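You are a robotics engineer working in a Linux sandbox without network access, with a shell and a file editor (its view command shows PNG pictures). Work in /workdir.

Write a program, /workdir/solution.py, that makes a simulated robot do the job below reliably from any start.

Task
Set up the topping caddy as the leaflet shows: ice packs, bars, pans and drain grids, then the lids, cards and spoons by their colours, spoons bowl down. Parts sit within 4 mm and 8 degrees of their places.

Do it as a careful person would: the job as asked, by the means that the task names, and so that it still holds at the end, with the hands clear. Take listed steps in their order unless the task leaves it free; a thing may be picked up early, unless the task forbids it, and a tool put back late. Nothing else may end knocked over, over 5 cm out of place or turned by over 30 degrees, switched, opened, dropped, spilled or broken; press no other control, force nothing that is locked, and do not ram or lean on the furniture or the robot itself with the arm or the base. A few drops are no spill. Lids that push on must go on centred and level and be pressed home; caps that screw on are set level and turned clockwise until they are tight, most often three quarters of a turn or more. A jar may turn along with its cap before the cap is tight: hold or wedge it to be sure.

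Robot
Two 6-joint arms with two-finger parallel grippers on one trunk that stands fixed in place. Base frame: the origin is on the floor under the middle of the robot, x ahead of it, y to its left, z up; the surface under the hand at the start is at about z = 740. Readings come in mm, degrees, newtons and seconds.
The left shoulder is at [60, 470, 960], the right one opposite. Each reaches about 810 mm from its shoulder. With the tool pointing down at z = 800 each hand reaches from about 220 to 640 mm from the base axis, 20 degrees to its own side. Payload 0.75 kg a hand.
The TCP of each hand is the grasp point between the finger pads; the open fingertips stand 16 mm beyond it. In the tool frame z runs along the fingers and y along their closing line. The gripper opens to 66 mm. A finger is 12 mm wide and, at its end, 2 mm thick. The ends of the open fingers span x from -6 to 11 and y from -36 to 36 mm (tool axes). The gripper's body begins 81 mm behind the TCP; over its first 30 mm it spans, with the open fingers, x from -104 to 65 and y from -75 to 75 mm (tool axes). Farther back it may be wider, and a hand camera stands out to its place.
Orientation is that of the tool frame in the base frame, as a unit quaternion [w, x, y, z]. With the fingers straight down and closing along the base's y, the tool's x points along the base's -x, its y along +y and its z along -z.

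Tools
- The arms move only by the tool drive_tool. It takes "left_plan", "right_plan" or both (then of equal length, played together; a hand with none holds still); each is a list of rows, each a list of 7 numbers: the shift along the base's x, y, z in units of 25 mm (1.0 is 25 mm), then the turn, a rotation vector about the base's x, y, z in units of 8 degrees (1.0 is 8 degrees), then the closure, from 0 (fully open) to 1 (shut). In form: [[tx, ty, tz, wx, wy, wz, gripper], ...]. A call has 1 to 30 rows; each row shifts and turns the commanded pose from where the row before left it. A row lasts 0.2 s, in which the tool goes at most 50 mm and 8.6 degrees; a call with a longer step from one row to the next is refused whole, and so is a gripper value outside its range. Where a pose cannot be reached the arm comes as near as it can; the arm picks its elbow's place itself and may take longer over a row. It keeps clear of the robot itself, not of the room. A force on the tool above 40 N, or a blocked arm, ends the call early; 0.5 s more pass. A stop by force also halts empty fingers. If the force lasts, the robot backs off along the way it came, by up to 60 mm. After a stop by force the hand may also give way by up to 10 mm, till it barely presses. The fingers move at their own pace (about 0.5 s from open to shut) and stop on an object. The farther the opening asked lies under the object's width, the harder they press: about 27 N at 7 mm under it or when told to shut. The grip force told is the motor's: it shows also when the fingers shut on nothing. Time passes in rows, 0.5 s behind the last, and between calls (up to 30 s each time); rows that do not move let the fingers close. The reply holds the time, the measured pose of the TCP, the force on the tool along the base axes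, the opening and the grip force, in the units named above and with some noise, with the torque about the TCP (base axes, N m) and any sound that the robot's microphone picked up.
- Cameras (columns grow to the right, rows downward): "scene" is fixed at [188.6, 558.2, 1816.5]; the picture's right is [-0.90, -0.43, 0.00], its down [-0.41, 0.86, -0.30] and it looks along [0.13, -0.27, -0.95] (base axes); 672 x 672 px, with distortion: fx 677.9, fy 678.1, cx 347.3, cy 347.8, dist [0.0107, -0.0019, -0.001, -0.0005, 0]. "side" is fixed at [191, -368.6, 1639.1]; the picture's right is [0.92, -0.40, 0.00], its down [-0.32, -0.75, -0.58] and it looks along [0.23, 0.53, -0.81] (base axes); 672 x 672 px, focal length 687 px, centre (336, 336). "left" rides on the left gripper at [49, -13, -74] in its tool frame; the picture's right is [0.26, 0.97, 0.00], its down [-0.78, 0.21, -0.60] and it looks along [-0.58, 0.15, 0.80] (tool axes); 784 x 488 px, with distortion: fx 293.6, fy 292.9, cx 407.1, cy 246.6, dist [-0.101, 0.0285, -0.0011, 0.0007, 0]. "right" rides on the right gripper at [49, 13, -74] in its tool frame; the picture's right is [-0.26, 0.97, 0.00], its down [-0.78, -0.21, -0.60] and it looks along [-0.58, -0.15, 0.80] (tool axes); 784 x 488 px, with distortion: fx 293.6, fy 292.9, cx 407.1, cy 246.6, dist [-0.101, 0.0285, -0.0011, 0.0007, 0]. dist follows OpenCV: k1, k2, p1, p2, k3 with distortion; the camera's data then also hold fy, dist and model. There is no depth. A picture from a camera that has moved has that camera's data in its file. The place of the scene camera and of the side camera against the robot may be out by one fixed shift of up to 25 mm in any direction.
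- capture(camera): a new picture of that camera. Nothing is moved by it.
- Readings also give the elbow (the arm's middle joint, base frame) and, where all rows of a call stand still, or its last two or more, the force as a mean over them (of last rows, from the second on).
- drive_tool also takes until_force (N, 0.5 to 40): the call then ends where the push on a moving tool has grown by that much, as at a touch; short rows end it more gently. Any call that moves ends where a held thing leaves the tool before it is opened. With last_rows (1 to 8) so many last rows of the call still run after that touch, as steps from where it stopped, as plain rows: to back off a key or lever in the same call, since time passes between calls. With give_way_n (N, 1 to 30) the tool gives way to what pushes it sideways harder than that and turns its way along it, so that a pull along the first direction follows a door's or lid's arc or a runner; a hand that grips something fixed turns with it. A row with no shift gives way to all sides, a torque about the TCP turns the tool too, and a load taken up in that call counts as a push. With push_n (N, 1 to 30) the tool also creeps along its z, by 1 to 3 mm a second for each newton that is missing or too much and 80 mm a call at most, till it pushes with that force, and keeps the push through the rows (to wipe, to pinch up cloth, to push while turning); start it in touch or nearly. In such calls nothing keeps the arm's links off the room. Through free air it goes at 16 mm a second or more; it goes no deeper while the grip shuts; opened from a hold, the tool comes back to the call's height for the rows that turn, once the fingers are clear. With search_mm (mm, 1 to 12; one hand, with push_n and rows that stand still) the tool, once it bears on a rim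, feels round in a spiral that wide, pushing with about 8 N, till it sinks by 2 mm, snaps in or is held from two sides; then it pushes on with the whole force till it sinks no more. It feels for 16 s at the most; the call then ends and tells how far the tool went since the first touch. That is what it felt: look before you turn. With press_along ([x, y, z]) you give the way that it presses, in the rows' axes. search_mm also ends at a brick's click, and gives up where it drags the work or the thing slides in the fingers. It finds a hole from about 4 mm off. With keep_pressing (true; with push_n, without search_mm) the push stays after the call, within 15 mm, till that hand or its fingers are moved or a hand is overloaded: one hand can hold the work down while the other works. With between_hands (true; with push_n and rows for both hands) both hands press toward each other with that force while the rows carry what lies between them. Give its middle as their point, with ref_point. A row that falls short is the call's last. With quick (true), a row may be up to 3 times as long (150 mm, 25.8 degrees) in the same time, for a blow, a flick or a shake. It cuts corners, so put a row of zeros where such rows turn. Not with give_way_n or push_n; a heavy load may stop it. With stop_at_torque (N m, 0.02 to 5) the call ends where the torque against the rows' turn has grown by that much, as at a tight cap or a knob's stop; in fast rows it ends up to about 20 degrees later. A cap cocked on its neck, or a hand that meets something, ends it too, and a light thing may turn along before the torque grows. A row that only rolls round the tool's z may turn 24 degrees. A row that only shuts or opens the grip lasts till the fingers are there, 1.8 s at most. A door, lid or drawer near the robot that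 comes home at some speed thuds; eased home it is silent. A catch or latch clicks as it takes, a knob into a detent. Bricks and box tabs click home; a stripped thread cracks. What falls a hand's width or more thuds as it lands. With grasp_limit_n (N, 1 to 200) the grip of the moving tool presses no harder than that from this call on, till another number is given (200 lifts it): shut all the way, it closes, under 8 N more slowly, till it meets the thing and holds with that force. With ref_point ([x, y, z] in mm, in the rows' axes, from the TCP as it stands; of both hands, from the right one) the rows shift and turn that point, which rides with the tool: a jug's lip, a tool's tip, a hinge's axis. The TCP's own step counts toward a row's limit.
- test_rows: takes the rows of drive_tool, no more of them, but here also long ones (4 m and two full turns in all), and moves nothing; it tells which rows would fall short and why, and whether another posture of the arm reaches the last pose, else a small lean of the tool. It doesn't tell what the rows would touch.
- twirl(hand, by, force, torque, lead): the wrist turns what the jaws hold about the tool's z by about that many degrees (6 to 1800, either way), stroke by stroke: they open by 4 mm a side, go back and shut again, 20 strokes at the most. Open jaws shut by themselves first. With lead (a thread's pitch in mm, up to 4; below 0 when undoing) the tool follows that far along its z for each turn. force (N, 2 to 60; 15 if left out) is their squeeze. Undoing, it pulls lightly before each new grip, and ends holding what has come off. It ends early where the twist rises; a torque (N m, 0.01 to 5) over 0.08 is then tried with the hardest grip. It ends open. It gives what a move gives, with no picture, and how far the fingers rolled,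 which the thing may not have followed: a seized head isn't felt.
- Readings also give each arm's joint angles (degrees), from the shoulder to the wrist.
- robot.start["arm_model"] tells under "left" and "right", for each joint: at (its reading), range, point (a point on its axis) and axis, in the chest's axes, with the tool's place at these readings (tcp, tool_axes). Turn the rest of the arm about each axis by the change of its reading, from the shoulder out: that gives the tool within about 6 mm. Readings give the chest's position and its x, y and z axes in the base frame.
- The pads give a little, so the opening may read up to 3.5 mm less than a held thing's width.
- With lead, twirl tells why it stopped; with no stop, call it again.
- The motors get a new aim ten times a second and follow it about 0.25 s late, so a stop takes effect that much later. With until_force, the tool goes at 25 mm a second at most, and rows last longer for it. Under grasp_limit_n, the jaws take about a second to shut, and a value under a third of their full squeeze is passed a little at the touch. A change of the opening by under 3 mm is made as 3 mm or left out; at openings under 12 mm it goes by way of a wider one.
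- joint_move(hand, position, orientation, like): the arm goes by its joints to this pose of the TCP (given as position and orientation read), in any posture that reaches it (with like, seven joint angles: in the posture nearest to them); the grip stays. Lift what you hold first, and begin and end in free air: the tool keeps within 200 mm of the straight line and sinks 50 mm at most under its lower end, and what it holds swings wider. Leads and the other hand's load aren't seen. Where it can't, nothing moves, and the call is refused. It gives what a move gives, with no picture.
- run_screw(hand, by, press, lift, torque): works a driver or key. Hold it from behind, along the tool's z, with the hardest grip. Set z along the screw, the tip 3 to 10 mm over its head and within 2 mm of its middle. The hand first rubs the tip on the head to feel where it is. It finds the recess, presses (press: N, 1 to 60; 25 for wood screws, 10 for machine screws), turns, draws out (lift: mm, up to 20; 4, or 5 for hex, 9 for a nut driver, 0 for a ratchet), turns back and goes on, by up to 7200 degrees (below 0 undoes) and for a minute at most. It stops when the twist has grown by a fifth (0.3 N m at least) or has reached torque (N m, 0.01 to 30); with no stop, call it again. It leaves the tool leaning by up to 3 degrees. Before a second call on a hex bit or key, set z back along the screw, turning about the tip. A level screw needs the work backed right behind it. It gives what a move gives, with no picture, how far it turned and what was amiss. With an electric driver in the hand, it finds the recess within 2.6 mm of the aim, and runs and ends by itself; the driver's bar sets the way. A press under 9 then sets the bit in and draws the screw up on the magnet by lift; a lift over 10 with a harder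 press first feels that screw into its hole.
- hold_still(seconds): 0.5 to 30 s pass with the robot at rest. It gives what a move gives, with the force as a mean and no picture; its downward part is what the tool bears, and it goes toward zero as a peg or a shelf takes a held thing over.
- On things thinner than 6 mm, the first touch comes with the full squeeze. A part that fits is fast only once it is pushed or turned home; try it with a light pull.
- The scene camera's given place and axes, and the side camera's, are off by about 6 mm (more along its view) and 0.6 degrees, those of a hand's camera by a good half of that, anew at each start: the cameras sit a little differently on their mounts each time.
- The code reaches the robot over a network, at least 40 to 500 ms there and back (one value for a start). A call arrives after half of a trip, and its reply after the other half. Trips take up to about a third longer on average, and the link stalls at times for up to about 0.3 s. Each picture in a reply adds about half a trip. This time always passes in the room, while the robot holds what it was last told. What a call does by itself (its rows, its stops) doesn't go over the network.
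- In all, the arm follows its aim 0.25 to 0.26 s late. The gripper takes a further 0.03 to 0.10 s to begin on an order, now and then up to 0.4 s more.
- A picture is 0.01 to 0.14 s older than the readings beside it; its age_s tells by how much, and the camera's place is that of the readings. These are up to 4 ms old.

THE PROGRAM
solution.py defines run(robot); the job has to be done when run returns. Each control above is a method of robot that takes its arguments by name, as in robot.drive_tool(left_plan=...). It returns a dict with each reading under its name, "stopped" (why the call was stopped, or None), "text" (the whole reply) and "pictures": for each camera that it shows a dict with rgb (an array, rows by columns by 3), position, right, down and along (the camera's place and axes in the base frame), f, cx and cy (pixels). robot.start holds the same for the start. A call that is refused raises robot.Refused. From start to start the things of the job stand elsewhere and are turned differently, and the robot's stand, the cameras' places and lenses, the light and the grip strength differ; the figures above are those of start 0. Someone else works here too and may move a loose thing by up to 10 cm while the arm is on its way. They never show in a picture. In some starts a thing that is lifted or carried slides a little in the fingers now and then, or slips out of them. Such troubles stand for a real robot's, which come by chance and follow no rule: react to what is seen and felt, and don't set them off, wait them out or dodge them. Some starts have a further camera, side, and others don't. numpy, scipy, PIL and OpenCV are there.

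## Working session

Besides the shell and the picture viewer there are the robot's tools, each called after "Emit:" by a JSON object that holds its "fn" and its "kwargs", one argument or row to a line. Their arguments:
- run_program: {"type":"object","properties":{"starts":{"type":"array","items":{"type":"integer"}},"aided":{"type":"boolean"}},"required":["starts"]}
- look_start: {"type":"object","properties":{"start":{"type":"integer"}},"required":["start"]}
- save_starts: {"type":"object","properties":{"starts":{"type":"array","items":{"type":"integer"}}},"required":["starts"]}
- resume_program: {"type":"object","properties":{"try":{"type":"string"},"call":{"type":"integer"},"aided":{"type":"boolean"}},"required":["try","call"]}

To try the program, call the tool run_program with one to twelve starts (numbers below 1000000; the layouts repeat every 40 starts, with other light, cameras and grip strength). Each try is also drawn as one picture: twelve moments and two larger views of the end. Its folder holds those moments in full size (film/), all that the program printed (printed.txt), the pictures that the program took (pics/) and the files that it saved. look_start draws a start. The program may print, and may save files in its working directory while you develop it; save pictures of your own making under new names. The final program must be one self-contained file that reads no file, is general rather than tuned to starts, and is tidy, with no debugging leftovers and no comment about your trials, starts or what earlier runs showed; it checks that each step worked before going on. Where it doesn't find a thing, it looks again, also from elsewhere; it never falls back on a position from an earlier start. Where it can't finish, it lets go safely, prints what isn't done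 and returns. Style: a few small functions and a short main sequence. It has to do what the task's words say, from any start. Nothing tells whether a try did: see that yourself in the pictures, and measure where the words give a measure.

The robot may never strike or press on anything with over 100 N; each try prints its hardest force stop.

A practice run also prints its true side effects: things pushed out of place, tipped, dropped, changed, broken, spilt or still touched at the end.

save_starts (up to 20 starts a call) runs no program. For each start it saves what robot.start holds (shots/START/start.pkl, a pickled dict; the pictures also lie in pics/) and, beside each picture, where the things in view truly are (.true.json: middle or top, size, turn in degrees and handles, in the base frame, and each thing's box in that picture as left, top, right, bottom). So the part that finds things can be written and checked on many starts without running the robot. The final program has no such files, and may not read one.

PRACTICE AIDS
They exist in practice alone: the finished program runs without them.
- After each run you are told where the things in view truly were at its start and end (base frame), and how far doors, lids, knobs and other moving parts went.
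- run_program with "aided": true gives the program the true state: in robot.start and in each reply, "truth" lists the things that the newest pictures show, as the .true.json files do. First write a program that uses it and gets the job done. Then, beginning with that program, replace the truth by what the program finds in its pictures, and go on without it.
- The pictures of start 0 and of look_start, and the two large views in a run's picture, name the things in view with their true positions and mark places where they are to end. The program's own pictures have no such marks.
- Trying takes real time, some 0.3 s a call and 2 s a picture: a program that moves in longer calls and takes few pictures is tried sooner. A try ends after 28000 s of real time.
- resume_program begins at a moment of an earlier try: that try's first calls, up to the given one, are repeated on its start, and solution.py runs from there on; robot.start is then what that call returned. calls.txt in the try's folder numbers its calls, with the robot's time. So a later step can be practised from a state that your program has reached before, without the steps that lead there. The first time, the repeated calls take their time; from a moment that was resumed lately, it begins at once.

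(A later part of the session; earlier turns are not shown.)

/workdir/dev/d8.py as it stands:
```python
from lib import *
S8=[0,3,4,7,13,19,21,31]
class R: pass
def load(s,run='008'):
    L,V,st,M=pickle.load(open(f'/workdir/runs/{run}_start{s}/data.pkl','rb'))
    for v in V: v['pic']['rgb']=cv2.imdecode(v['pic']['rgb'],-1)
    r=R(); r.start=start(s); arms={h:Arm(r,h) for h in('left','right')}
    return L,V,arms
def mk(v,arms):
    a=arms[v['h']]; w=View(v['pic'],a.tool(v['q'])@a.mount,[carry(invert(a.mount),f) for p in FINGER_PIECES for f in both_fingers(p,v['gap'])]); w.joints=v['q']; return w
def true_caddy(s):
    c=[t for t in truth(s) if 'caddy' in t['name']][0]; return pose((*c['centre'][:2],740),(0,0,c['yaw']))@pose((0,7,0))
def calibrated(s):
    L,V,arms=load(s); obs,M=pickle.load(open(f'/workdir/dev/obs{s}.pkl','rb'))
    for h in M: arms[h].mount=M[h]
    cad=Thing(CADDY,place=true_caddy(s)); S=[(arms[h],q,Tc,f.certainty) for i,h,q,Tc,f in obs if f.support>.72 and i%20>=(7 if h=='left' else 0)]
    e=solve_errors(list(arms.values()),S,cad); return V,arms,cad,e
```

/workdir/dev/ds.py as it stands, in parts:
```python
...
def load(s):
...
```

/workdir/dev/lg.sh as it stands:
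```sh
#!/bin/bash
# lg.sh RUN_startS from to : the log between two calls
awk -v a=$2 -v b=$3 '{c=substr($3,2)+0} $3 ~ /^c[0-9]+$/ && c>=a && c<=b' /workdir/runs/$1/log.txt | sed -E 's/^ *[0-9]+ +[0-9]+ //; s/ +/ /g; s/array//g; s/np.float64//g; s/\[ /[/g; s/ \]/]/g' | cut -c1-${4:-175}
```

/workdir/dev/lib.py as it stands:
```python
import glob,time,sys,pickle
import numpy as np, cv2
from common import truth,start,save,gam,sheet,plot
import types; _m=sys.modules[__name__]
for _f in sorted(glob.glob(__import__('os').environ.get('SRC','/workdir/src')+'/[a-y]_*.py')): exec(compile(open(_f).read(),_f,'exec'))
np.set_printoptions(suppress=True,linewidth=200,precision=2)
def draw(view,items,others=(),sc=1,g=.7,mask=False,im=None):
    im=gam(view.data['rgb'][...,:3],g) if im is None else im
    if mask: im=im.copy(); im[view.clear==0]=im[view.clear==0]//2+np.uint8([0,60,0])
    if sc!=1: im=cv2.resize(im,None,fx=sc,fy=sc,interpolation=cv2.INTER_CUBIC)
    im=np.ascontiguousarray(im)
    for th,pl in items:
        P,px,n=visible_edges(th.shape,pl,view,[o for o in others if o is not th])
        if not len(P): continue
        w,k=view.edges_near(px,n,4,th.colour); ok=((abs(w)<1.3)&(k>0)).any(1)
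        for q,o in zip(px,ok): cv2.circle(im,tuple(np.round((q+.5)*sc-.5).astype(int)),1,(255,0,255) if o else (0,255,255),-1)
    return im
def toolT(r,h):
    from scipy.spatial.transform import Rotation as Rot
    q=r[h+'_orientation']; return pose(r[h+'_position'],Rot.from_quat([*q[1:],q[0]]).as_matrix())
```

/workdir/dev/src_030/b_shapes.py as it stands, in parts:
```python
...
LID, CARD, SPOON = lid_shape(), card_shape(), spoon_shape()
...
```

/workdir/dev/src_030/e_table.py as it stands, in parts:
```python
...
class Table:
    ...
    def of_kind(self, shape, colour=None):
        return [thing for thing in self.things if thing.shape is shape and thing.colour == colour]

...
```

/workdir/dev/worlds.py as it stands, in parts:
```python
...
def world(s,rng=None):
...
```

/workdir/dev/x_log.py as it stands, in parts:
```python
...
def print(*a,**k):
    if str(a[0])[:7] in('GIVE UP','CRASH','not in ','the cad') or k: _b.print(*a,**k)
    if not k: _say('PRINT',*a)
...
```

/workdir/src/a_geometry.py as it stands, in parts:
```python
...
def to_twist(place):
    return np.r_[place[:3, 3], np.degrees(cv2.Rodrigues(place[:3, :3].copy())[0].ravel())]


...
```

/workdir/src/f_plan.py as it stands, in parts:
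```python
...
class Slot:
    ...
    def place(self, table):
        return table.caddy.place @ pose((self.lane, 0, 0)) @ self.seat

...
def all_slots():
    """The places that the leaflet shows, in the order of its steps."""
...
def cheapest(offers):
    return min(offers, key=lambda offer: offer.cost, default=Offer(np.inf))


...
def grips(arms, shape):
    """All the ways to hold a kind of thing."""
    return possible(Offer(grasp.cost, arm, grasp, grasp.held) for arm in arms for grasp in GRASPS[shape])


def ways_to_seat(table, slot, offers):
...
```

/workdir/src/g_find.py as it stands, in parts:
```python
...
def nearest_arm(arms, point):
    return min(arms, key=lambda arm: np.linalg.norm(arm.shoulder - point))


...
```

```bash
cd /workdir; bash dev/lg.sh 032_start1036 200 252 190 | head -90
```

```text
c200 L go_on 4 miss [-0.8 0.3 0.2] [0.2 0.1 -0.4] q [-23.8 38.6 76.4 -3.8 70.5 -21.] F [1 0 0]
c201 L go_on 5 miss [-0.5 0.9 -2.7] [-0. 0.2 -0.4] q [-23.6 39.3 76.8 -4. 69.2 -20.6] F [-2 0 0]
c202 L go_on 10 miss [-0.7 0.4 1.7] [0.2 0.3 -0.1] q [-23.7 40. 76.8 -3.9 68.8 -21.1] F [-3 2 3]
c202 -> ('LOWER', 'bar', np.True_, (0.5), 'true', (([0.9, 0.4, 65.]), 'yaw', 1.0, 'tilt', 1))
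c202 let_go 
c203 L release [504.7 254.8 816.3] d 0 miss [0.2 -0.2 -0.7] [-0. 0. -0.] q [-24 40 77 -4 69 -21] gap 22.9 F [-1 1 1]
c204 L creep [505.9 254.6 836.3] d 21 miss [0.8 -0.2 1.9] [-0.1 -0.1 -0.1] q [-24 38 75 -4 72 -21] gap 22.9 F [2 0 -3]
c205 L follow [508. 254.4 871.2] d 33 miss [0.9 -0.7 3.3] [-0.2 -0.5 0.] q [-24 36 73 -4 77 -21] gap 65.8 F [4 -1 -1]
c205 inspect 
c206 fit#242 caddy pic [206] sup 0.86 n 363 [0.1 -0.2 -0.3 0. -0.1 0.]
c207 L follow [485.4 207.5 863.4] d 53 miss [-1.4 -0.8 -2.4] [-0. 0.2 -0.3] q [-47 41 78 44 79 -78] gap 65.8 F [-1 -1 1]
c208 fit#243 caddy pic [208] sup 0.85 n 252 [-0.4 0.3 -0. -0. -0.2 -0.2]
c208 fit#244 bar pic [206, 208] sup 0.93 n 224 [0.8 0.4 0.1 -0.1 -2.6 0.1]
c208 fit#245 bar pic [206, 208] sup 0.93 n 225 [0.8 0.4 0.1 -0.2 -3.5 0.]
c208 fit#246 bar pic [206, 208] sup 0.93 n 222 [0.8 0.4 0.1 -0.1 -3. 0.]
c208 SEEN bar [-0.8 -0.4 0.1 0.1 2.6 0.1] true (([-0.1, -0.7, 0.]), 'yaw', 1.0, 'tilt', 0)
c208 DONE bar [-0.8 -0.4 0.1 0.1 2.6 0.1] true (([-0.1, -0.7, 0.]), 'yaw', 1.0, 'tilt', 0)
c208 FILL bar 38
c208 plan 
c208 -> ('PLAN', 'seat', None, inf, None, 'hold', None)
c208 nudge 
c209 L follow [335.7 518.6 980.] d 365 miss [-1. -0.4 0.9] [0.3 -0.4 -0.4] q [11 -13 120 -2 75 3] gap 65.8 F [4 1 1]
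c210 R follow [611.3 -239.2 797.] d 432 miss [-0.7 2.5 -2.7] [-0.1 0.4 0.2] q [24 55 53 -2 61 62] gap 0.0 F [3 2 0]
c211 R settle [613.4 -242. 783.9] d 12 miss [1.6 -1.1 1.9] [0.2 0.1 0.1] q [24 56 53 -2 60 61] gap 0.0 F [2 0 1]
c212 R go_on 7 miss [-0.6 -0.6 -0.6] [-0. 0.4 0.] q [23.9 56.4 53.4 -1.8 59.2 61.9] F [-1 0 2]
c213 R go_on 5 miss [-0.2 -1.5 -0.3] [0.1 0.2 -0.1] q [23.9 56.6 53.9 -1.8 58.3 62.1] F [1 0 2]
c214 R go_on 12 miss [0.2 -1.2 6.5] [0.2 0.2 -0.1] q [23.9 57.2 53.8 -1.7 57.7 62.1] F [-7 -3 11]
c215 R go_on 25 miss [0.9 2.9 0.9] [0.4 -0.5 -0.2] q [21.7 54.9 58.5 -1.1 54.7 59.8] F [6 2 -2]
c216 R follow [612.4 -262.5 817.4] d 50 miss [2.8 -0.2 5.] [0.2 -0.3 -0.] q [22 50 56 -1 61 60] gap 65.8 F [8 3 -2]
c217 fit#247 bar pic [217] sup 0.16 n 157 [4.4 0. -0.4 0. -0.1 0.]
c217 fit#248 bar pic [217] sup 0.28 n 124 [10.5 0.7 -3.8 -0.1 -1.3 -0.2]
c217 fit#249 bar pic [217] sup 0.35 n 158 [7.5 1.5 -1.5 0.1 -2.4 -0.3]
c218 R follow [579. -320.9 800.9] d 72 miss [1.1 -1.6 -1.1] [-0.2 -0.1 -0.1] q [4 40 98 79 38 -41] gap 65.8 F [-1 0 3]
c219 fit#250 bar pic [217, 219] sup 0.06 n 340 [1.6 -0. 0.2 0.6 0. 0.3]
c219 fit#251 bar pic [217, 219] sup 0.27 n 308 [11.2 2.7 0.8 0.3 -2.4 -0.4]
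c219 fit#252 bar pic [217, 219] sup 0.11 n 340 [4.4 -0.4 -0.3 0.6 -0.3 -0.2]
c220 R follow [594.8 -296. 824.4] d 39 miss [-2.6 -1.9 -3.1] [-0.1 0.6 -0.1] q [13 40 79 23 45 18] gap 65.8 F [-2 0 2]
c221 fit#253 bar pic [217, 219, 221] sup 0.05 n 524 [-1.1 0. -0.2 0.1 -0. -1.]
c221 fit#254 bar pic [217, 219, 221] sup 0.32 n 516 [9.5 2.7 -0.7 0.1 11.4 -0.4]
c221 fit#255 bar pic [217, 219, 221] sup 0.11 n 523 [4.6 0.3 0.1 0.2 -0.1 -0.]
c221 PRINT the bar is not where it was
c221 seek 
c222 R follow [592.5 -297.8 940.] d 118 miss [0.6 0.8 0.5] [-0.2 0.4 0.] q [13 32 70 18 62 27] gap 65.8 F [2 0 -2]
c222 seek_about 
c223 R follow [543.2 -325.8 876.6] d 86 miss [-0.4 0.6 -0.1] [-0.3 -0. -0.] q [12 30 83 17 59 4] gap 65.8 F [6 2 -1]
c225 R follow [589.9 -333.2 874.2] d 48 miss [0.3 -0.2 0.] [-0.2 -0.2 -0.2] q [10 39 69 16 64 -34] gap 65.8 F [-6 -2 0]
c227 R follow [627.3 -324.7 876.6] d 39 miss [-0.5 -0.6 -0.3] [-0. 0.1 0.3] q [10 48 52 15 72 10] gap 65.8 F [-7 -2 -1]
c229 R follow [606.2 -219.9 875.6] d 107 miss [0.3 1.4 -0.3] [0.2 0.1 -0.1] q [32 53 43 -18 76 -6] gap 65.8 F [-3 -2 0]
c231 R follow [563.8 -213. 873.6] d 43 miss [0.1 -0.3 0.9] [-0.3 0.3 -0.1] q [34 43 61 -20 69 38] gap 65.8 F [7 6 -1]
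c233 R follow [519.3 -222.5 875.6] d 46 miss [0.7 -1. -0.3] [0.1 -0. -0.] q [36 34 78 -21 61 0] gap 65.8 F [5 3 -2]
c234 likeliest 
c234 -> ('LIKELY', 'bar', [('0.57/688 gap -4', ([611., -239., 743.]), ([-0.1, 0. , 1.])), ('0.58/716 gap -5', ([607., -239., 743.]), ([0.1, -0. , 1.]))])
c234 likeliest 
c234 -> ('LIKELY', 'bar', [('0.59/712 gap -4', ([605., -239., 744.]), ([-0.1, 0. , 1.])), ('0.54/595 gap -3', ([559., -243., 744.]), ([0.1, -0. , 1.]))])
c235 R follow [601.6 -262. 827.7] d 102 miss [-0. 0.8 -0.6] [-0.4 -0. -0.1] q [17 49 59 15 63 -91] gap 65.8 F [-2 -1 1]
c237 R follow [586.3 -222.3 827.] d 42 miss [-0.6 1.6 0.4] [0. 0.3 0.4] q [32 50 58 -20 64 -24] gap 65.8 F [-1 0 1]
c238 likeliest 
c238 -> ('LIKELY', 'bar', [('0.64/273 gap -3', ([610., -238., 744.]), ([-1., 0., -0.])), ('0.60/279 gap -3', ([605., -239., 744.]), ([-0., 0., 1.]))])
c238 -> ('SOUGHT', 'bar', (([610., -238., 744.]), ([-0., 0., 1.])), 'true', [([428.0, -229.0, 756.0], -85.0, 0)])
c238 plan 
c238 -> ('PLAN', 'seat', None, inf, None, 'hold', None)
c238 nudge 
c239 R follow [608.2 -236.7 795.3] d 42 miss [0.4 -0.7 -1.7] [0.1 0.1 0.2] q [24 54 55 -2 60 -58] gap 0.0 F [2 1 1]
c240 R settle [610.4 -239.5 782.3] d 12 miss [-0.3 -1.5 1.3] [-0.2 -0.1 -0.] q [24 55 55 -2 59 -58] gap 0.0 F [2 1 2]
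c241 R go_on 7 miss [-0.4 -1.6 -1.1] [-0.4 0.1 0.] q [24.4 55.7 55.2 -2.2 58. -57.3] F [-1 -1 1]
c242 R go_on 5 miss [-1.6 -0.7 -2.5] [-0.6 0.5 0.] q [24.7 56.5 55. -2.3 58. -57.] F [-5 -2 1]
c243 R go_on 12 miss [1.3 1.1 9.3] [0. -0.2 -0.4] q [24.7 56.6 54.9 -2.1 57.1 -56.7] F [-9 -5 12]
c244 R go_on 25 miss [2.9 0.9 0.2] [0.2 -0.7 -0.2] q [22.3 54.6 59.2 -1.6 54.1 -59.1] F [6 2 -1]
c245 R follow [612.3 -259.8 817.7] d 50 miss [1.5 -0. 4.2] [0.1 -0.1 0.2] q [22 50 57 -2 61 -59] gap 65.7 F [4 2 -1]
c246 fit#367 bar pic [246] sup 0.13 n 158 [3.4 0.1 0.6 -0.1 0.1 1.]
c246 fit#368 bar pic [246] sup 0.27 n 168 [12. 1.3 6.5 9.1 6. 5.7]
c246 fit#369 bar pic [246] sup 0.16 n 159 [4.1 -3.7 1.9 0.3 0.2 -0.9]
c247 R follow [572.5 -231. 815.9] d 50 miss [-0.4 -0.9 -2.1] [0. -0.1 -0.1] q [38 46 74 -45 55 2] gap 65.7 F [0 1 2]
c248 fit#370 bar pic [246, 248] sup 0.06 n 342 [3.5 -0.1 0.5 0. 0. 1.1]
c248 fit#371 bar pic [246, 248] sup 0.32 n 344 [11.6 -0.2 0.7 -0.5 2.2 -0.1]
c248 fit#372 bar pic [246, 248] sup 0.20 n 342 [7.7 6.4 -3.1 0.8 1.2 1.4]
c249 R follow [565.9 -256.1 818.9] d 25 miss [-1.3 -0.4 -2.1] [0. 0.2 0.] q [31 35 93 -43 28 4] gap 65.7 F [1 1 2]
c250 fit#373 bar pic [246, 248, 250] sup 0.07 n 526 [4.6 -0.1 -0.5 0.8 0.1 2.1]
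c250 fit#374 bar pic [246, 248, 250] sup 0.41 n 374 [21.9 3.8 0.2 3.5 -9.9 0.8]
c250 fit#375 bar pic [246, 248, 250] sup 0.18 n 525 [7.8 6.4 -2.1 0.6 1.9 1.4]
c250 PRINT the bar is not where it was
c250 seek 
c251 R follow [564. -256.8 940.] d 124 miss [0.9 -0.5 -0.3] [0. -0.1 0.] q [31 23 87 -29 43 -13] gap 65.7 F [0 1 -3]
c251 seek_about 
c252 R follow [541.8 -327.4 876.6] d 97 miss [0.9 0.2 1.1] [-0.2 -0. 0.1] q [12 30 84 17 59 4] gap 65.7 F [-4 0 0]
```

```bash
cd /workdir; grep -A32 -E "^ +[0-9]+ +[0-9]+ c[0-9]+ +-> \[\(array" runs/032_start1036/log.txt | head -36 | cut -c1-120; ls runs/032_start1036 runs/032_start1036/film | head -40; bash dev/lg.sh 032_start1036 252 420 210 | grep -E "LIKELY|SOUGHT|PRINT|PLAN"
```

```text
 107  136 c51   -> [(array([-1.6,  0. , -0. ,  2.8, -2.2, -2.8]), array([ 0.8, -0.3, -0.1,  0.1, -0. , -0. ])), (array([
      caddy [520.2 215.9 740.    0.    0.  -91.3]
      yellow lid [556.6 510.  744.    0.    0.   89.2]
      green lid [555.6 416.  744.    0.    0.   89.3]
      red lid [558.1 603.8 744.    0.    0.   89.3]
      pan [415.1 417.8 744.    0.    0.   89.4]
      pan [415.8 511.7 744.    0.    0.   89.2]
      pan [416.7 605.3 744.    0.    0.   89.3]
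      tray [511.7 512.  740.    0.    0.   89.4]
      yellow card [641.6 420.9 745.1  -0.6   1.2  77.2]
      green card [648.  596.9 742.5   0.3   1.7  88.7]
      red card [647.2 509.1 742.4   1.3   1.1  89.6]
      blue ice pack [560.5  -5.8 744.    0.    0.   91. ]
      blue ice pack [566.1 -84.1 744.    0.    0.   96.9]
      drain grid [ 414.3 -146.8  744.     0.     0.    93.9]
      drain grid [405.1 -14.8 744.    0.    0.   94. ]
      drain grid [409.6 -80.9 744.    0.    0.   94. ]
      tray [ 503.9 -108.8  740.     0.     0.    94. ]
      yellow spoon [ 590.5 -181.4  749.6    1.7   -0.3   93.2]
      green spoon [ 592.4 -219.1  750.3    0.1    0.7   93.8]
      red spoon [ 586.9 -143.5  750.7   -0.9    1.2   93.7]
      bar [ 611.8 -236.2  740.1    2.    -2.1   94.4]
      bar [ 423.2 -196.3  748.9   -1.7   -0.7   93.7]
      card holder [641.6 420.9 744.    0.    0.   77.2]
      card holder [648.  596.9 744.    0.    0.   88.7]
      card holder [647.2 509.1 744.    0.    0.   89.6]
      rails [ 503.9 -108.8  740.     0.     0.   -86. ]
 107  136 c51  FILL blue ice pack -50
 108  136 c51  plan 
 118  136 c51   -> ('PLAN', 'put down', 'right', np.float64(10.5), array([ 369.4,   89.9,  740. ,    0. ,    0. , -165. 
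 118  136 c51  take 
 122  152 c52    R follow [562.6 -64.  818.9] d 533 miss [-3.4 -1.4 -5.1] [-0.8  0.5 -0.2] q [ 30  58  53  43  53 -33] g
 124  157 c54    R follow [518.9 -12.3 811.3] d 67 miss [0.1 0.8 0.7] [-0.3 -0.6  0. ] q [ 53  55  56 -36  45  74] gap 6
runs/032_start1036:
calls.txt
film
film.png
fits.pkl
log.txt
moves.pkl
pics
printed.txt
solution.py

runs/032_start1036/film:
00_0s.png
01_56s.png
02_118s.png
03_232s.png
04_363s.png
05_561s.png
06_825s.png
07_1043s.png
08_1289s.png
09_1674s.png
10_2057s.png
11_2476s.png
c263 -> ('LIKELY', 'bar', [('0.57/729 gap -4', ([607., -240., 744.]), ([-0.1, 0. , 1.])), ('0.56/700 gap -4', ([613., -239., 744.]), ([-0.1, 0. , 1.]))])
c263 -> ('LIKELY', 'bar', [('0.57/727 gap -4', ([607., -240., 744.]), ([-0.1, 0. , 1.])), ('0.54/503 gap -2', ([538., -245., 744.]), ([-0.1, 0. , 1.]))])
c267 -> ('LIKELY', 'bar', [('0.63/286 gap -3', ([608., -239., 744.]), ([-0., 0., 1.])), ('0.57/229 gap -2', ([538., -245., 745.]), ([-0., 0., 1.]))])
c267 -> ('SOUGHT', 'bar', (([608., -239., 744.]), ([-0., 0., 1.])), 'true', [([431.0, -230.0, 756.0], -85.0, 0)])
c267 -> ('PLAN', 'seat', None, inf, None, 'hold', None)
c279 PRINT the bar is not where it was
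c292 -> ('LIKELY', 'bar', [('0.71/280 gap -4', ([593., -145., 749.]), ([-0.4, 0. , 0.9])), ('0.68/171 gap -3', ([593., -146., 747.]), ([0., 0., 1.]))])
c292 -> ('LIKELY', 'bar', [('0.68/168 gap -3', ([593., -147., 747.]), ([0., 0., 1.])), ('0.63/323 gap -4', ([592., -144., 750.]), ([0.8, 0. , 0.6]))])
c296 -> ('LIKELY', 'bar', [('0.59/144 gap -2', ([614., -235., 750.]), ([0.5, -0. , 0.9])), ('0.62/61 gap -4', ([608., -146., 746.]), ([0.9, 0. , 0.4]))])
c296 -> ('SOUGHT', 'bar', (([614., -235., 750.]), ([0.5, -0. , 0.8])), 'true', [([432.0, -231.0, 756.0], -86.0, 0)])
c296 -> ('PLAN', 'seat', None, inf, None, 'hold', None)
c308 PRINT the bar is not where it was
c321 -> ('LIKELY', 'bar', [('0.57/489 gap -3', ([593., -157., 750.]), ([0.2, 0. , 1.])), ('0.54/791 gap -2', ([614., -247., 748.]), ([-0.3, 0. , 0.9]))])
c321 -> ('LIKELY', 'bar', [('0.59/480 gap -3', ([593., -157., 751.]), ([0.1, 0. , 1.])), ('0.53/792 gap -2', ([614., -247., 748.]), ([-0.3, 0. , 0.9]))])
c325 -> ('LIKELY', 'bar', [('0.53/87 gap -2', ([611., -248., 748.]), ([-0.5, -0. , 0.8])), ('0.47/295 gap -3', ([594., -158., 752.]), ([0.1, -0. , 1.]))])
c325 -> ('LIKELY', 'bar', [('0.56/718 gap -3', ([593., -157., 751.]), ([0.1, 0. , 1.])), ('0.52/878 gap -2', ([615., -247., 748.]), ([-0.3, 0. , 0.9]))])
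c329 -> ('LIKELY', 'bar', [('0.62/82 gap -2', ([606., -247., 750.]), ([-0.5, -0. , 0.9])), ('0.50/296 gap -2', ([595., -158., 752.]), ([0.1, -0. , 1.]))])
c329 -> ('SOUGHT', 'bar', (([606., -247., 750.]), ([-0.5, -0. , 0.9])), 'true', [([431.0, -237.0, 756.0], -87.0, 0)])
c329 -> ('PLAN', 'put down', 'right', (10.6), ([419.4, 49.9, 740. , 0. , 0. , -75.]), 'hold', ([-0. , -18.3, 19.8, -119.3, 119.3, 15.7]))
c337 PRINT the bar is not where it was
c350 -> ('LIKELY', 'bar', [('0.58/542 gap -3', ([593., -157., 751.]), ([0.1, 0. , 1.])), ('0.53/796 gap -2', ([615., -248., 747.]), ([0.3, -0. , 1.]))])
c350 -> ('LIKELY', 'bar', [('0.57/553 gap -3', ([593., -157., 751.]), ([0.1, 0. , 1.])), ('0.53/797 gap -2', ([615., -248., 747.]), ([0.3, -0. , 1.]))])
c354 -> ('LIKELY', 'bar', [('0.83/12 gap -4', ([557., -249., 746.]), ([-0.2, -0. , 1.])), ('0.54/76 gap -2', ([605., -248., 749.]), ([-0.9, -0. , 0.5]))])
c354 -> ('LIKELY', 'bar', [('0.55/806 gap -2', ([593., -157., 751.]), ([0.1, 0. , 1.])), ('0.52/888 gap -2', ([615., -248., 747.]), ([0.3, 0. , 1.]))])
c358 -> ('LIKELY', 'bar', [('0.50/236 gap -2', ([594., -162., 749.]), ([-0.7, -0. , 0.7])), ('0.48/301 gap -2', ([595., -159., 753.]), ([0.1, 0. , 1.]))])
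c358 -> ('SOUGHT', 'bar', None, 'true', [([431.0, -237.0, 756.0], -87.0, 0)])
c370 -> ('LIKELY', 'bar', [('0.60/226 gap -2', ([460., -115., 746.]), ([-0., -0., 1.])), ('0.49/680 gap -2', ([615., -247., 748.]), ([0.4, -0. , 0.9]))])
c370 -> ('LIKELY', 'bar', [('0.60/225 gap -2', ([460., -115., 746.]), ([0., -0., 1.])), ('0.50/679 gap -2', ([615., -247., 748.]), ([0.4, -0. , 0.9]))])
c374 -> ('LIKELY', 'bar', [('0.81/77 gap -2', ([551., -254., 748.]), ([0.6, 0. , 0.8])), ('0.82/80 gap -5', ([556., -259., 744.]), ([0.7, -0. , 0.7]))])
c374 -> ('SOUGHT', 'bar', (([551., -254., 748.]), ([0.6, 0. , 0.8])), 'true', [([431.0, -237.0, 756.0], -87.0, 0)])
c374 -> ('PLAN', 'seat', None, inf, None, 'hold', None)
c386 PRINT the bar is not where it was
c399 -> ('LIKELY', 'bar', [('0.51/919 gap -2', ([617., -249., 748.]), ([0.3, -0. , 0.9])), ('0.54/437 gap -2', ([597., -158., 747.]), ([0., 0., 1.]))])
c399 -> ('LIKELY', 'bar', [('0.55/433 gap -2', ([597., -158., 747.]), ([0., 0., 1.])), ('0.51/948 gap -2', ([615., -249., 748.]), ([-0.4, -0. , 0.9]))])
c403 -> ('LIKELY', 'bar', [('0.51/196 gap -2', ([597., -160., 747.]), ([0.1, 0. , 1.])), ('0.52/124 gap -2', ([614., -248., 748.]), ([-0.3, 0. , 0.9]))])
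c403 -> ('LIKELY', 'bar', [('0.50/800 gap -2', ([562., -251., 748.]), ([-0.3, 0. , 0.9])), ('0.49/1073 gap -1', ([615., -249., 748.]), ([-0.3, -0. , 0.9]))])
c407 -> ('LIKELY', 'bar', [('0.57/346 gap -4', ([566., -258., 744.]), ([0.3, 0. , 1.])), ('0.50/319 gap 3', ([559., -255., 755.]), ([0.3, -0. , 1.]))])
c407 -> ('SOUGHT', 'bar', None, 'true', [([434.0, -239.0, 756.0], -87.0, 0)])
c419 -> ('LIKELY', 'bar', [('0.69/401 gap -2', ([432., -244., 757.]), ([-0.1, -0. , 1.])), ('0.65/252 gap -2', ([462., -118., 746.]), ([-1., -0., -0.]))])
c419 -> ('LIKELY', 'bar', [('0.69/367 gap -2', ([432., -243., 755.]), ([0.1, 0. , 1.])), ('0.65/251 gap -2', ([462., -118., 746.]), ([-1., -0., -0.]))])
```

```bash
cd /workdir; cat > dev/q12.py <<'E'
import pickle,sys,glob,numpy as np
np.set_printoptions(suppress=True,precision=1,linewidth=200)
for run in sys.argv[1:]:
    F=pickle.load(open(f'/workdir/runs/{run}/fits.pkl','rb'))
    print(run)
    for i,f in enumerate(F):
        if f['shape']=='bar' and f['who']=='find' and f['support']>0.5:
            p=f['place']; print('  ',i,'guess',f['guess'][:3,3],'->',p[:3,3],'z',p[:3,2],'sup %.2f n %d'%(f['support'],f['count']))
E
python dev/q12.py 032_start1036 032_start1013 032_start1039; grep -n "evidence" src/c_vision.py; sed -n '/^class Fit/,/^def /p' src/c_vision.py; ls dev
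```

```text
032_start1036
217:    def evidence(self):
class Fit:
    place: np.ndarray
    support: float = 0.0            # the share of the expected edges that the pictures show
    count: int = 0                  # how many edge points were expected
    certainty: np.ndarray = None    # the pose's information matrix, from the pictures alone

    @property
    def evidence(self):
        return self.count * (self.support - 0.45)


def snap(twists, gains, where, weight, spread, blurs):
b1.pkl
b2.pkl
bs.py
build.py
cad.pkl
cad2.pkl
cad3.pkl
cal1.py
cal2.py
cases.pkl
common.py
cs.py
d8.py
ds.py
e1.py
e2.py
e3.py
e4.py
e5.py
ed.py
ev.py
ev2.py
exp_head.py
fall.py
fe.sh
fing.pkl
g1.py
hb.py
ho.py
hv.py
kin.py
lg.sh
lib.py
log.txt
m2.py
m_caddy.py
m_caddy2.py
m_caddy3.py
m_fing.py
m_pan.py
m_parts.py
m_spoon.py
meas.py
mo.py
mv.py
o1.txt
o2.txt
obs0.pkl
obs13.pkl
obs19.pkl
obs21.pkl
obs3.pkl
obs31.pkl
obs4.pkl
obs7.pkl
ov.py
p4.py
p5.py
parts.pkl
pc.py
q1.py
q10.py
q11.py
q12.py
q2.py
q3.py
q4.py
q5.py
q6.py
q7.py
q8.py
q9.py
se.py
sim.py
sm.sh
sp.py
src_010
src_013
src_014
src_020
src_023
src_024
src_024b
src_025
src_029
src_030
src_030a
st.py
t.py
t2.py
t3.py
t4.py
t5.py
tr.py
worlds.py
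x_cards.py
x_data.py
x_data2.py
x_drop.py
x_drop2.py
x_feel.py
x_guard.py
x_lim.py
x_log.py
x_mix.py
x_mix2.py
x_only.py
x_probe.py
x_probe2.py
x_probe3.py
x_probe4.py
x_probe5.py
x_probe6.py
x_probe7.py
x_spoon.py
x_strict.py
zo.pyTraceback (most recent call last):
  File "/workdir/dev/q12.py", line 7, in <module>
    if f['shape']=='bar' and f['who']=='find' and f['support']>0.5:
       ~^^^^^^^^^
TypeError: list indices must be integers or slices, not str
```

```bash
cd /workdir; tail -32 dev/x_log.py | cut -c1-220; cat dev/ov.py | cut -c1-200; cat dev/bs.py | cut -c1-200
```

```text
def _gr(s,o):
    a=s.tool(); _grip(s,o); _say(s.side[0].upper(),'grip',o,'gap',s.gap,'force',_S['reply'][s.side+'_finger_force'],'moved',offset(a,s.tool()))
Arm.grip=_gr
def _keep(table,arms,*a): _S['table'],_S['arms']=table,arms; return ''
_wrap('spot_caddy',after=lambda r,*a,**k:'%.2f'%r.support)
_wrap('survey',_keep,after=lambda r,t,a:str([(x.error,to_twist(x.flange)) for x in a])+'\n'+'\n'.join('      %s %s'%(x,None if x.place is None else to_twist(x.place)) for x in t.things))
_wrap('plan',after=lambda r,*a:('PLAN',r.step,r.arm and r.arm.side,round(r.cost,1),r.goal and to_twist(r.goal.place),'hold',r.grasp and to_twist(r.grasp.held)))
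for _n in('take','straighten','seat','put_down','hand_over','seek','let_go','close_on','inspect','seek_caddy','nudge','draw_caddy_near','slide_caddy','set_down'): _wrap(_n)
_wrap('likeliest',after=lambda r,t,th,*a:('LIKELY',str(th),[('%.2f/%d gap %.0f'%(f.support,f.count,gap_below(t,th,f.place)),carry(f.place,th.shape.bounds.mean(0)).round(),f.place[2,:3].round(1)) for f in r[:2]]))
_wrap('seek_about',after=lambda r,t,a,th,*x:('SOUGHT',str(th),None if r is None else (carry(r,th.shape.bounds.mean(0)).round(),r[2,:3].round(2)),'true',sorted([(t['centre'],t['yaw'],t['tilt']) for t in _S.get('truth') or
_wrap('lower',after=lambda r,table,arm,goal,*a:('LOWER',str(arm.load),r,round(height_over(arm,goal),1),'true',_true(_S['slot'],_S['table'])))
_fill=fill
def fill(table,arms,slot):
    _S['slot']=slot; _say('FILL',str(slot.thing),slot.lane)
    try: _fill(table,arms,slot); _say('DONE',str(slot.thing),slot.error(table),'true',_true(slot,table))
    except DeadEnd as t:
        if not globals().get('LOOSE',1): raise
        print('GIVE UP',t)
        for a in arms:
            if a.load: a.grip(FULL_GAP); a.lose()
_inspect=inspect
def inspect(table,*a):
    r=_inspect(table,*a); _say('SEEN',str(_S['slot'].thing),_S['slot'].error(table),'true',_true(_S['slot'],table)); return r
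import sys as _sys
_run=run
def run(robot):
    try: _run(robot)
    except Exception:
        import traceback; _say(traceback.format_exc()); print('CRASH',traceback.format_exc().splitlines()[-1])
    finally:
        _pk.dump((_FITS,_TRUTH),open('fits.pkl','wb')); _pk.dump(_MOVES,open('moves.pkl','wb'))

"""ov.py RUN fit#... : overlays of logged fits"""
from lib import *
import json
SH={s.name:s for s in(CADDY,TRAY,RAILS,ICE,BAR,PAN,GRID,LID,CARD,SPOON,HOLDER)}
def load_run(run):
    d=glob.glob(f'/workdir/runs/{run}')[0]; F,TR=pickle.load(open(d+'/fits.pkl','rb')); return d,F,TR
def view_of(d,data,place):
    data=dict(data); data['rgb']=cv2.imread(sorted([f for f in glob.glob(d+'/pics/*.png') if '/000_' not in f],key=lambda f:int(f.split('/')[-1].split('_')[0]))[data['n']-1])[...,::-1]
    return View(data,place,[carry(invert(data['mount']),f) for p in FINGER_PIECES for f in both_fingers(p,data['gap'])])
def rec(d,f):
    return Thing(SH[f['shape']],f['colour']),[view_of(d,*v) for v in f['views']],[Thing(SH[n],c,p) for n,c,p in f['others']]
if __name__=='__main__':
    d,F,TR=load_run(sys.argv[1]); ims=[]
    for a in sys.argv[2:]:
        grp=[F[int(i)] for i in a.split('+')]; im=None
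        for f in grp:
            th,vs,ot=rec(d,f); im=draw(vs[0],[(th,f['place'])],ot,im=im)
            tr=TR.get(f['views'][0][0]['call']) or []
            print(a,th,'sup %.2f'%f['support'],to_twist(f['place']@pose(th.shape.bounds.mean(0))),[(t['centre'],t['yaw'],t['tilt']) for t in tr if f['shape'].split()[-1] in t['name']])
        cv2.putText(im,a,(4,18),0,.6,(255,255,0),2); ims.append(im)
    save('a',sheet(ims,min(2,len(ims))) if len(ims)<5 else sheet(ims,3,.7))
from ds import *
SH={s.name:s for s in(CADDY,TRAY,RAILS,ICE,BAR,PAN,GRID,LID,CARD,SPOON,HOLDER)}
B={**pickle.load(open('b1.pkl','rb')),**pickle.load(open('b2.pkl','rb'))}
def case(s):
    T,arms,V,D,S=load(s); b=B[s]; T.things=[Thing(SH[n],c,p) for n,c,p in b['things']]; T.caddy=T.things[0]
    return T,[v.seen_from(p) for v,p in zip(V['right'],b['places'])],b
def err(p,b): return min(np.linalg.norm((carry(p,(0,0,6))-carry(q,(0,0,6)))) for q in b['bars'])
```

```bash
cd /workdir; sed -i 's/F=pickle.load(open(f.\/workdir\/runs\/{run}\/fits.pkl.,.rb.))/F,TR=pickle.load(open(f"\/workdir\/runs\/{run}\/fits.pkl","rb"))/' dev/q12.py; python dev/q12.py 032_start1036 032_start1013 032_start1039 032_start1017
```

```text
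032_start1036
   135 guess [ 422.3 -196.1  750. ] -> [ 423.1 -196.4  749.5] z [-0.  0.  1.] sup 0.75 n 269
   136 guess [ 410.3 -196.1  750. ] -> [ 409.5 -197.3  749.5] z [-0.  0.  1.] sup 0.52 n 284
   137 guess [ 426.3 -232.1  750. ] -> [ 424.8 -232.8  751.3] z [ 0. -0.  1.] sup 0.65 n 216
   140 guess [ 426.3 -242.1  750. ] -> [ 425.6 -245.1  753. ] z [0.  0.1 1. ] sup 0.52 n 182
   143 guess [ 424.3 -194.1  740. ] -> [ 423.2 -196.3  748.9] z [-0.  0.  1.] sup 0.76 n 271
   144 guess [ 412.3 -246.1  740. ] -> [ 417.5 -247.8  745.3] z [0.1 0.1 1. ] sup 0.58 n 154
   145 guess [ 426.3 -232.1  740. ] -> [ 425.1 -232.9  748.1] z [0.1 0.1 1. ] sup 0.65 n 194
   147 guess [ 408.3 -196.1  740. ] -> [ 409.3 -197.2  747.9] z [-0.  0.  1.] sup 0.52 n 282
   149 guess [ 610.3 -234.1  740. ] -> [ 611.8 -236.2  740.1] z [ 0. -0.  1.] sup 0.62 n 278
032_start1013
   135 guess [ 418.8 -281.6  750. ] -> [ 418.4 -282.4  750.6] z [ 0. -0.  1.] sup 0.77 n 292
   136 guess [ 446.8 -327.6  750. ] -> [ 446.2 -327.8  751. ] z [ 0. -0.  1.] sup 0.70 n 301
   137 guess [ 406.8 -281.6  750. ] -> [ 406.3 -282.5  749.8] z [-0. -0.  1.] sup 0.53 n 289
   143 guess [ 418.8 -281.6  740. ] -> [ 418.5 -282.3  750.4] z [ 0. -0.  1.] sup 0.77 n 291
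   144 guess [ 448.8 -327.6  740. ] -> [ 446.2 -327.9  750.9] z [ 0. -0.  1.] sup 0.68 n 301
032_start1039
   137 guess [ 367.  -227.6  750. ] -> [ 365.9 -229.1  751. ] z [0.  0.1 1. ] sup 0.77 n 360
   138 guess [ 365.  -263.6  750. ] -> [ 363.5 -264.5  751. ] z [0. 0. 1.] sup 0.79 n 243
   142 guess [ 325.  -273.6  750. ] -> [ 324.7 -273.5  750.4] z [0. 0. 1.] sup 0.58 n 118
   144 guess [ 351.  -251.6  750. ] -> [ 347.7 -250.9  747.6] z [ 0.1 -0.   1. ] sup 0.56 n 227
   145 guess [ 363.  -263.6  740. ] -> [ 363.5 -264.4  750.6] z [0. 0. 1.] sup 0.78 n 248
   146 guess [ 367.  -225.6  740. ] -> [ 365.9 -228.9  750.6] z [0. 0. 1.] sup 0.77 n 360
   147 guess [ 349.  -261.6  740. ] -> [ 346.6 -262.7  737.7] z [-0. -0.  1.] sup 0.54 n 142
   148 guess [ 353.  -223.6  740. ] -> [ 352.6 -227.8  749.1] z [-0.   0.1  1. ] sup 0.51 n 301
032_start1017
   136 guess [ 427.9 -307.4  750. ] -> [ 429.  -308.9  749.9] z [-0.  0.  1.] sup 0.80 n 335
   137 guess [ 375.9 -381.4  750. ] -> [ 374.8 -381.2  747. ] z [0.1 0.  1. ] sup 0.82 n 197
   138 guess [ 415.9 -309.4  750. ] -> [ 414.2 -309.6  749.9] z [-0.  0.  1.] sup 0.63 n 308
   139 guess [ 413.9 -319.4  750. ] -> [ 414.1 -309.6  749.9] z [-0.  0.  1.] sup 0.63 n 308
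   143 guess [ 607.9 -349.4  750. ] -> [ 610.8 -350.8  738.6] z [ 0. -0.  1.] sup 0.50 n 117
   144 guess [ 375.9 -381.4  740. ] -> [ 375.6 -382.6  739.5] z [0.  0.1 1. ] sup 0.80 n 173
   145 guess [ 429.9 -305.4  740. ] -> [ 429.  -308.9  749.9] z [-0.  0.  1.] sup 0.80 n 333
   146 guess [ 615.9 -349.4  740. ] -> [ 618.5 -350.6  736.2] z [-0.  0.  1.] sup 0.58 n 129
   147 guess [ 413.9 -307.4  740. ] -> [ 411.7 -307.8  735.5] z [ 0. -0.  1.] sup 0.62 n 216
```

```bash
cd /workdir/dev; cat worlds.py | cut -c1-220; cat q11.py | cut -c1-200
```

```text
from d8 import *
def world(s,rng=None):
    T=Table(); T.caddy.place=true_caddy(s); tr=truth(s); get=lambda n:[t for t in tr if n in t['name']]
    def P(t,z=None,turn=0): return pose((*t['centre'][:2],t['foot_top_z'][0] if z is None else z),(0,0,t['yaw']+turn))
    def add(sh,c,p): T.things.append(Thing(sh,c,p)); return p
    for t in get('ice'): add(ICE,'blue',P(t))
    for t in get('pan bar'): add(BAR,None,P(t,t['centre'][2]-6))
    pans=[add(PAN,None,P(t)) for t in get('topping pan')]
    y=add(LID,'yellow',P(get('yellow pan')[0])); g=add(LID,'green',P(get('green pan')[0])); add(LID,'red',y@invert(g)@y if abs(offset(y,g)[5])<2 else y@pose((-94,0,0)))
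    a=add(CARD,'yellow',P(get('cheese')[0])); b=add(CARD,'green',P(get('chives')[0])); c=add(CARD,'red',pose((a[:3,3]+b[:3,3])/2,a[:3,:3]))
    for p in(a,b,c): add(HOLDER,None,p)
    add(TRAY,None,levelled(c,740)@pose((0,-139,0)))
    y=add(SPOON,'yellow',P(get('yellow top')[0],747.5)); add(SPOON,'green',P(get('green top')[0],747.5)); add(SPOON,'red',y@pose((38,0,0)))
    tray=levelled(y,740)@turned(z=180)@pose((-75,-87.5,0)); add(TRAY,None,tray); add(RAILS,None,tray)
    for t in get('grid'): add(GRID,None,P(t,744 if t['tilt']<2 else 746))
    add(GRID,None,tray@pose((27,-85,4)))
    r=R(); r.start=start(s); arms=[Arm(r,h) for h in('left','right')]
    if rng is not None:
        for a in arms: a.error=rng.normal(size=6)*[1,.2,.2,3,1.3,2.5]
    return T,arms
import lib
from worlds import *
T,arms=world(39)
ice=T.of_kind(ICE,'blue')[0]; ice.place=pose((528,5,740),(0,0,-93))
t=time.time()
for c,a,tool,step in sorted(ways_to_nudge(T,arms,ice),key=lambda w:w[0])[:6]: print(round(c-3*740,1),a.side,tool[:3,2].round(2),step.round())
print(time.time()-t, len(ways_to_take(T,arms,ice)))
```

```bash
cd /workdir/dev; cat > q13.py <<'E'
import lib
from worlds import *
for s in range(40):
    T,arms=world(s); out=[]
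    for sl in all_slots():
        if sl.shape in(SPOON,CARD):
            sl.thing=T.of_kind(sl.shape,sl.colour)[0]
            p=sl.place(T)[:3,3]; a=nearest_arm(arms,p); o=cheapest(ways_to_seat(T,sl,grips(arms,sl.shape)))
            out.append('%s%s %3.0f %4.1f'%(sl.shape.name[0],sl.colour[0],np.linalg.norm((p-a.shoulder)[:2]),o.cost))
    print('%2d'%s,to_twist(T.caddy.place)[[0,1,5]].round().astype(int),' | '.join(out),flush=True)
E
timeout 500 python q13.py
```

```text
 0 [419 254 -22] cy 374  0.3 | cg 444  0.6 | cr 515  0.4 | sy 338  0.2 | sg 413  0.2 | sr 489  0.2
 1 [461 159 180] cy 523  0.3 | cg 455  0.5 | cr 390  0.4 | sy 617  1.0 | sg 560  0.1 | sr 508  0.1
 2 [ 467   71 -164] cy 536  0.3 | cg 488  0.4 | cr 449  0.4 | sy 677  3.5 | sg 632  1.0 | sr 569  0.3
 3 [473 209  11] cy 514  0.3 | cg 559  0.6 | cr 610  0.4 | sy 378  0.1 | sg 438  0.1 | sr 501  0.1
 4 [515 188   5] cy 546  0.4 | cg 598  0.6 | cr 655  1.0 | sy 428  0.1 | sg 492  0.1 | sr 560  0.3
 5 [514 226 -85] cy 394  0.3 | cg 438  0.6 | cr 491  0.4 | sy 551  0.1 | sg 584  0.2 | sr 624  0.8
 6 [461 130  83] cy 648  2.3 | cg 608  0.5 | cr 576  0.4 | sy 512  0.1 | sg 461  0.0 | sr 418  0.0
 7 [532 111 -91] cy 471  0.3 | cg 519  0.6 | cr 573  0.4 | sy 622  0.8 | sg 659  2.2 | sr 702  4.9
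 8 [522 102 -88] cy 468  0.3 | cg 521  0.6 | cr 579  0.3 | sy 612  0.7 | sg 653  2.0 | sr 700  5.5
 9 [477 109  15] cy 594  0.3 | cg 634  0.6 | cr 674  4.9 | sy 444  0.0 | sg 488  0.1 | sr 539  0.1
10 [485 118 -93] cy 430  0.3 | cg 478  0.6 | cr 534  0.3 | sy 581  0.2 | sg 618  0.6 | sr 661  2.0
11 [ 472  161 -101] cy 396  0.4 | cg 431  0.6 | cr 475  0.4 | sy 563  0.1 | sg 588  0.2 | sr 621  0.6
12 [505 108 -78] cy 455  0.3 | cg 518  0.5 | cr 585  0.4 | sy 575  0.2 | sg 626  1.2 | sr 683  4.4
13 [524 117 -81] cy 462  0.3 | cg 521  0.6 | cr 584  0.4 | sy 593  0.4 | sg 641  1.5 | sr 693  5.5
14 [525  95 -97] cy 476  0.3 | cg 518  0.6 | cr 568  0.3 | sy 634  1.4 | sg 666  2.2 | sr 705  4.8
15 [466 224 -21] cy 431  0.3 | cg 501  0.5 | cr 572  0.4 | sy 391  0.2 | sg 467  0.2 | sr 543  0.3
16 [ 514  116 -101] cy 456  0.3 | cg 492  0.6 | cr 536  0.4 | sy 621  0.7 | sg 648  1.3 | sr 682  2.7
17 [506  72 -84] cy 477  0.3 | cg 538  0.6 | cr 580  0.3 | sy 605  0.7 | sg 654  2.4 | sr 708  6.0
18 [477  87 -90] cy 444  0.3 | cg 500  0.6 | cr 560  0.3 | sy 584  0.3 | sg 627  0.9 | sr 676  3.9
19 [544 167  99] cy 694  inf | cg 647  1.6 | cr 606  0.4 | sy 572  0.3 | sg 514  0.1 | sr 461  0.1
20 [522 116  89] cy 704  inf | cg 662 35.2 | cr 625  1.4 | sy 573  0.3 | sg 520  0.1 | sr 473  0.0
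21 [ 480   88 -175] cy 562  0.3 | cg 501  0.4 | cr 445  0.4 | sy 677  4.0 | sg 628  0.9 | sr 585  0.2
22 [434 158 -90] cy 365  0.3 | cg 418  0.6 | cr 477  0.3 | sy 511  0.0 | sg 551  0.1 | sr 597  0.4
23 [475 188 -92] cy 380  0.3 | cg 424  0.6 | cr 475  0.4 | sy 539  0.1 | sg 571  0.1 | sr 610  0.5
24 [425 214 -75] cy 327  0.3 | cg 391  0.6 | cr 459  0.4 | sy 452  0.1 | sg 501  0.1 | sr 555  0.1
25 [561 160 -77] cy 468  0.3 | cg 525  0.6 | cr 587  0.4 | sy 602  0.5 | sg 648  2.0 | sr 699  5.9
26 [473 205 -97] cy 372  0.4 | cg 406  0.6 | cr 451  0.4 | sy 539  0.0 | sg 563  0.1 | sr 596  0.3
27 [463 100  11] cy 577  0.3 | cg 627  0.4 | cr 669  3.2 | sy 438  0.0 | sg 485  0.1 | sr 539  0.1
28 [510  59 -89] cy 487  0.3 | cg 544  0.5 | cr 574  0.3 | sy 625  1.4 | sg 669  3.5 | sr 699  5.2
29 [482 211 -90] cy 374  0.3 | cg 416  0.6 | cr 467  0.4 | sy 534  0.0 | sg 565  0.1 | sr 603  0.4
30 [459 229 -90] cy 345  0.4 | cg 387  0.6 | cr 438  0.4 | sy 506  0.0 | sg 536  0.1 | sr 574  0.1
31 [ 558  194 -175] cy 591  0.2 | cg 521  0.4 | cr 454  0.4 | sy 677  2.7 | sg 617  1.0 | sr 561  0.1
32 [480 181 -87] cy 387  0.3 | cg 437  0.6 | cr 494  0.4 | sy 538  0.1 | sg 575  0.1 | sr 619  0.8
33 [ 492  105 -102] cy 446  0.3 | cg 483  0.6 | cr 529  0.3 | sy 609  0.5 | sg 637  0.9 | sr 672  2.1
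34 [470 158 -97] cy 394  0.3 | cg 435  0.6 | cr 484  0.4 | sy 556  0.1 | sg 585  0.2 | sr 623  0.7
35 [523 214 -87] cy 407  0.3 | cg 450  0.6 | cr 501  0.4 | sy 566  0.1 | sg 598  0.3 | sr 637  1.1
36 [515 221 -91] cy 399  0.3 | cg 436  0.6 | cr 482  0.4 | sy 564  0.1 | sg 590  0.2 | sr 625  0.7
37 [ 492   69 -176] cy 584  0.2 | cg 524  0.4 | cr 468  0.4 | sy 693  5.8 | sg 635  1.9 | sr 581  0.4
38 [ 458  147 -161] cy 485  0.3 | cg 434  0.6 | cr 391  0.5 | sy 621  1.0 | sg 582  0.2 | sr 550  0.1
39 [454 155 -85] cy 383  0.3 | cg 440  0.6 | cr 503  0.3 | sy 521  0.1 | sg 565  0.1 | sr 615  0.8
```

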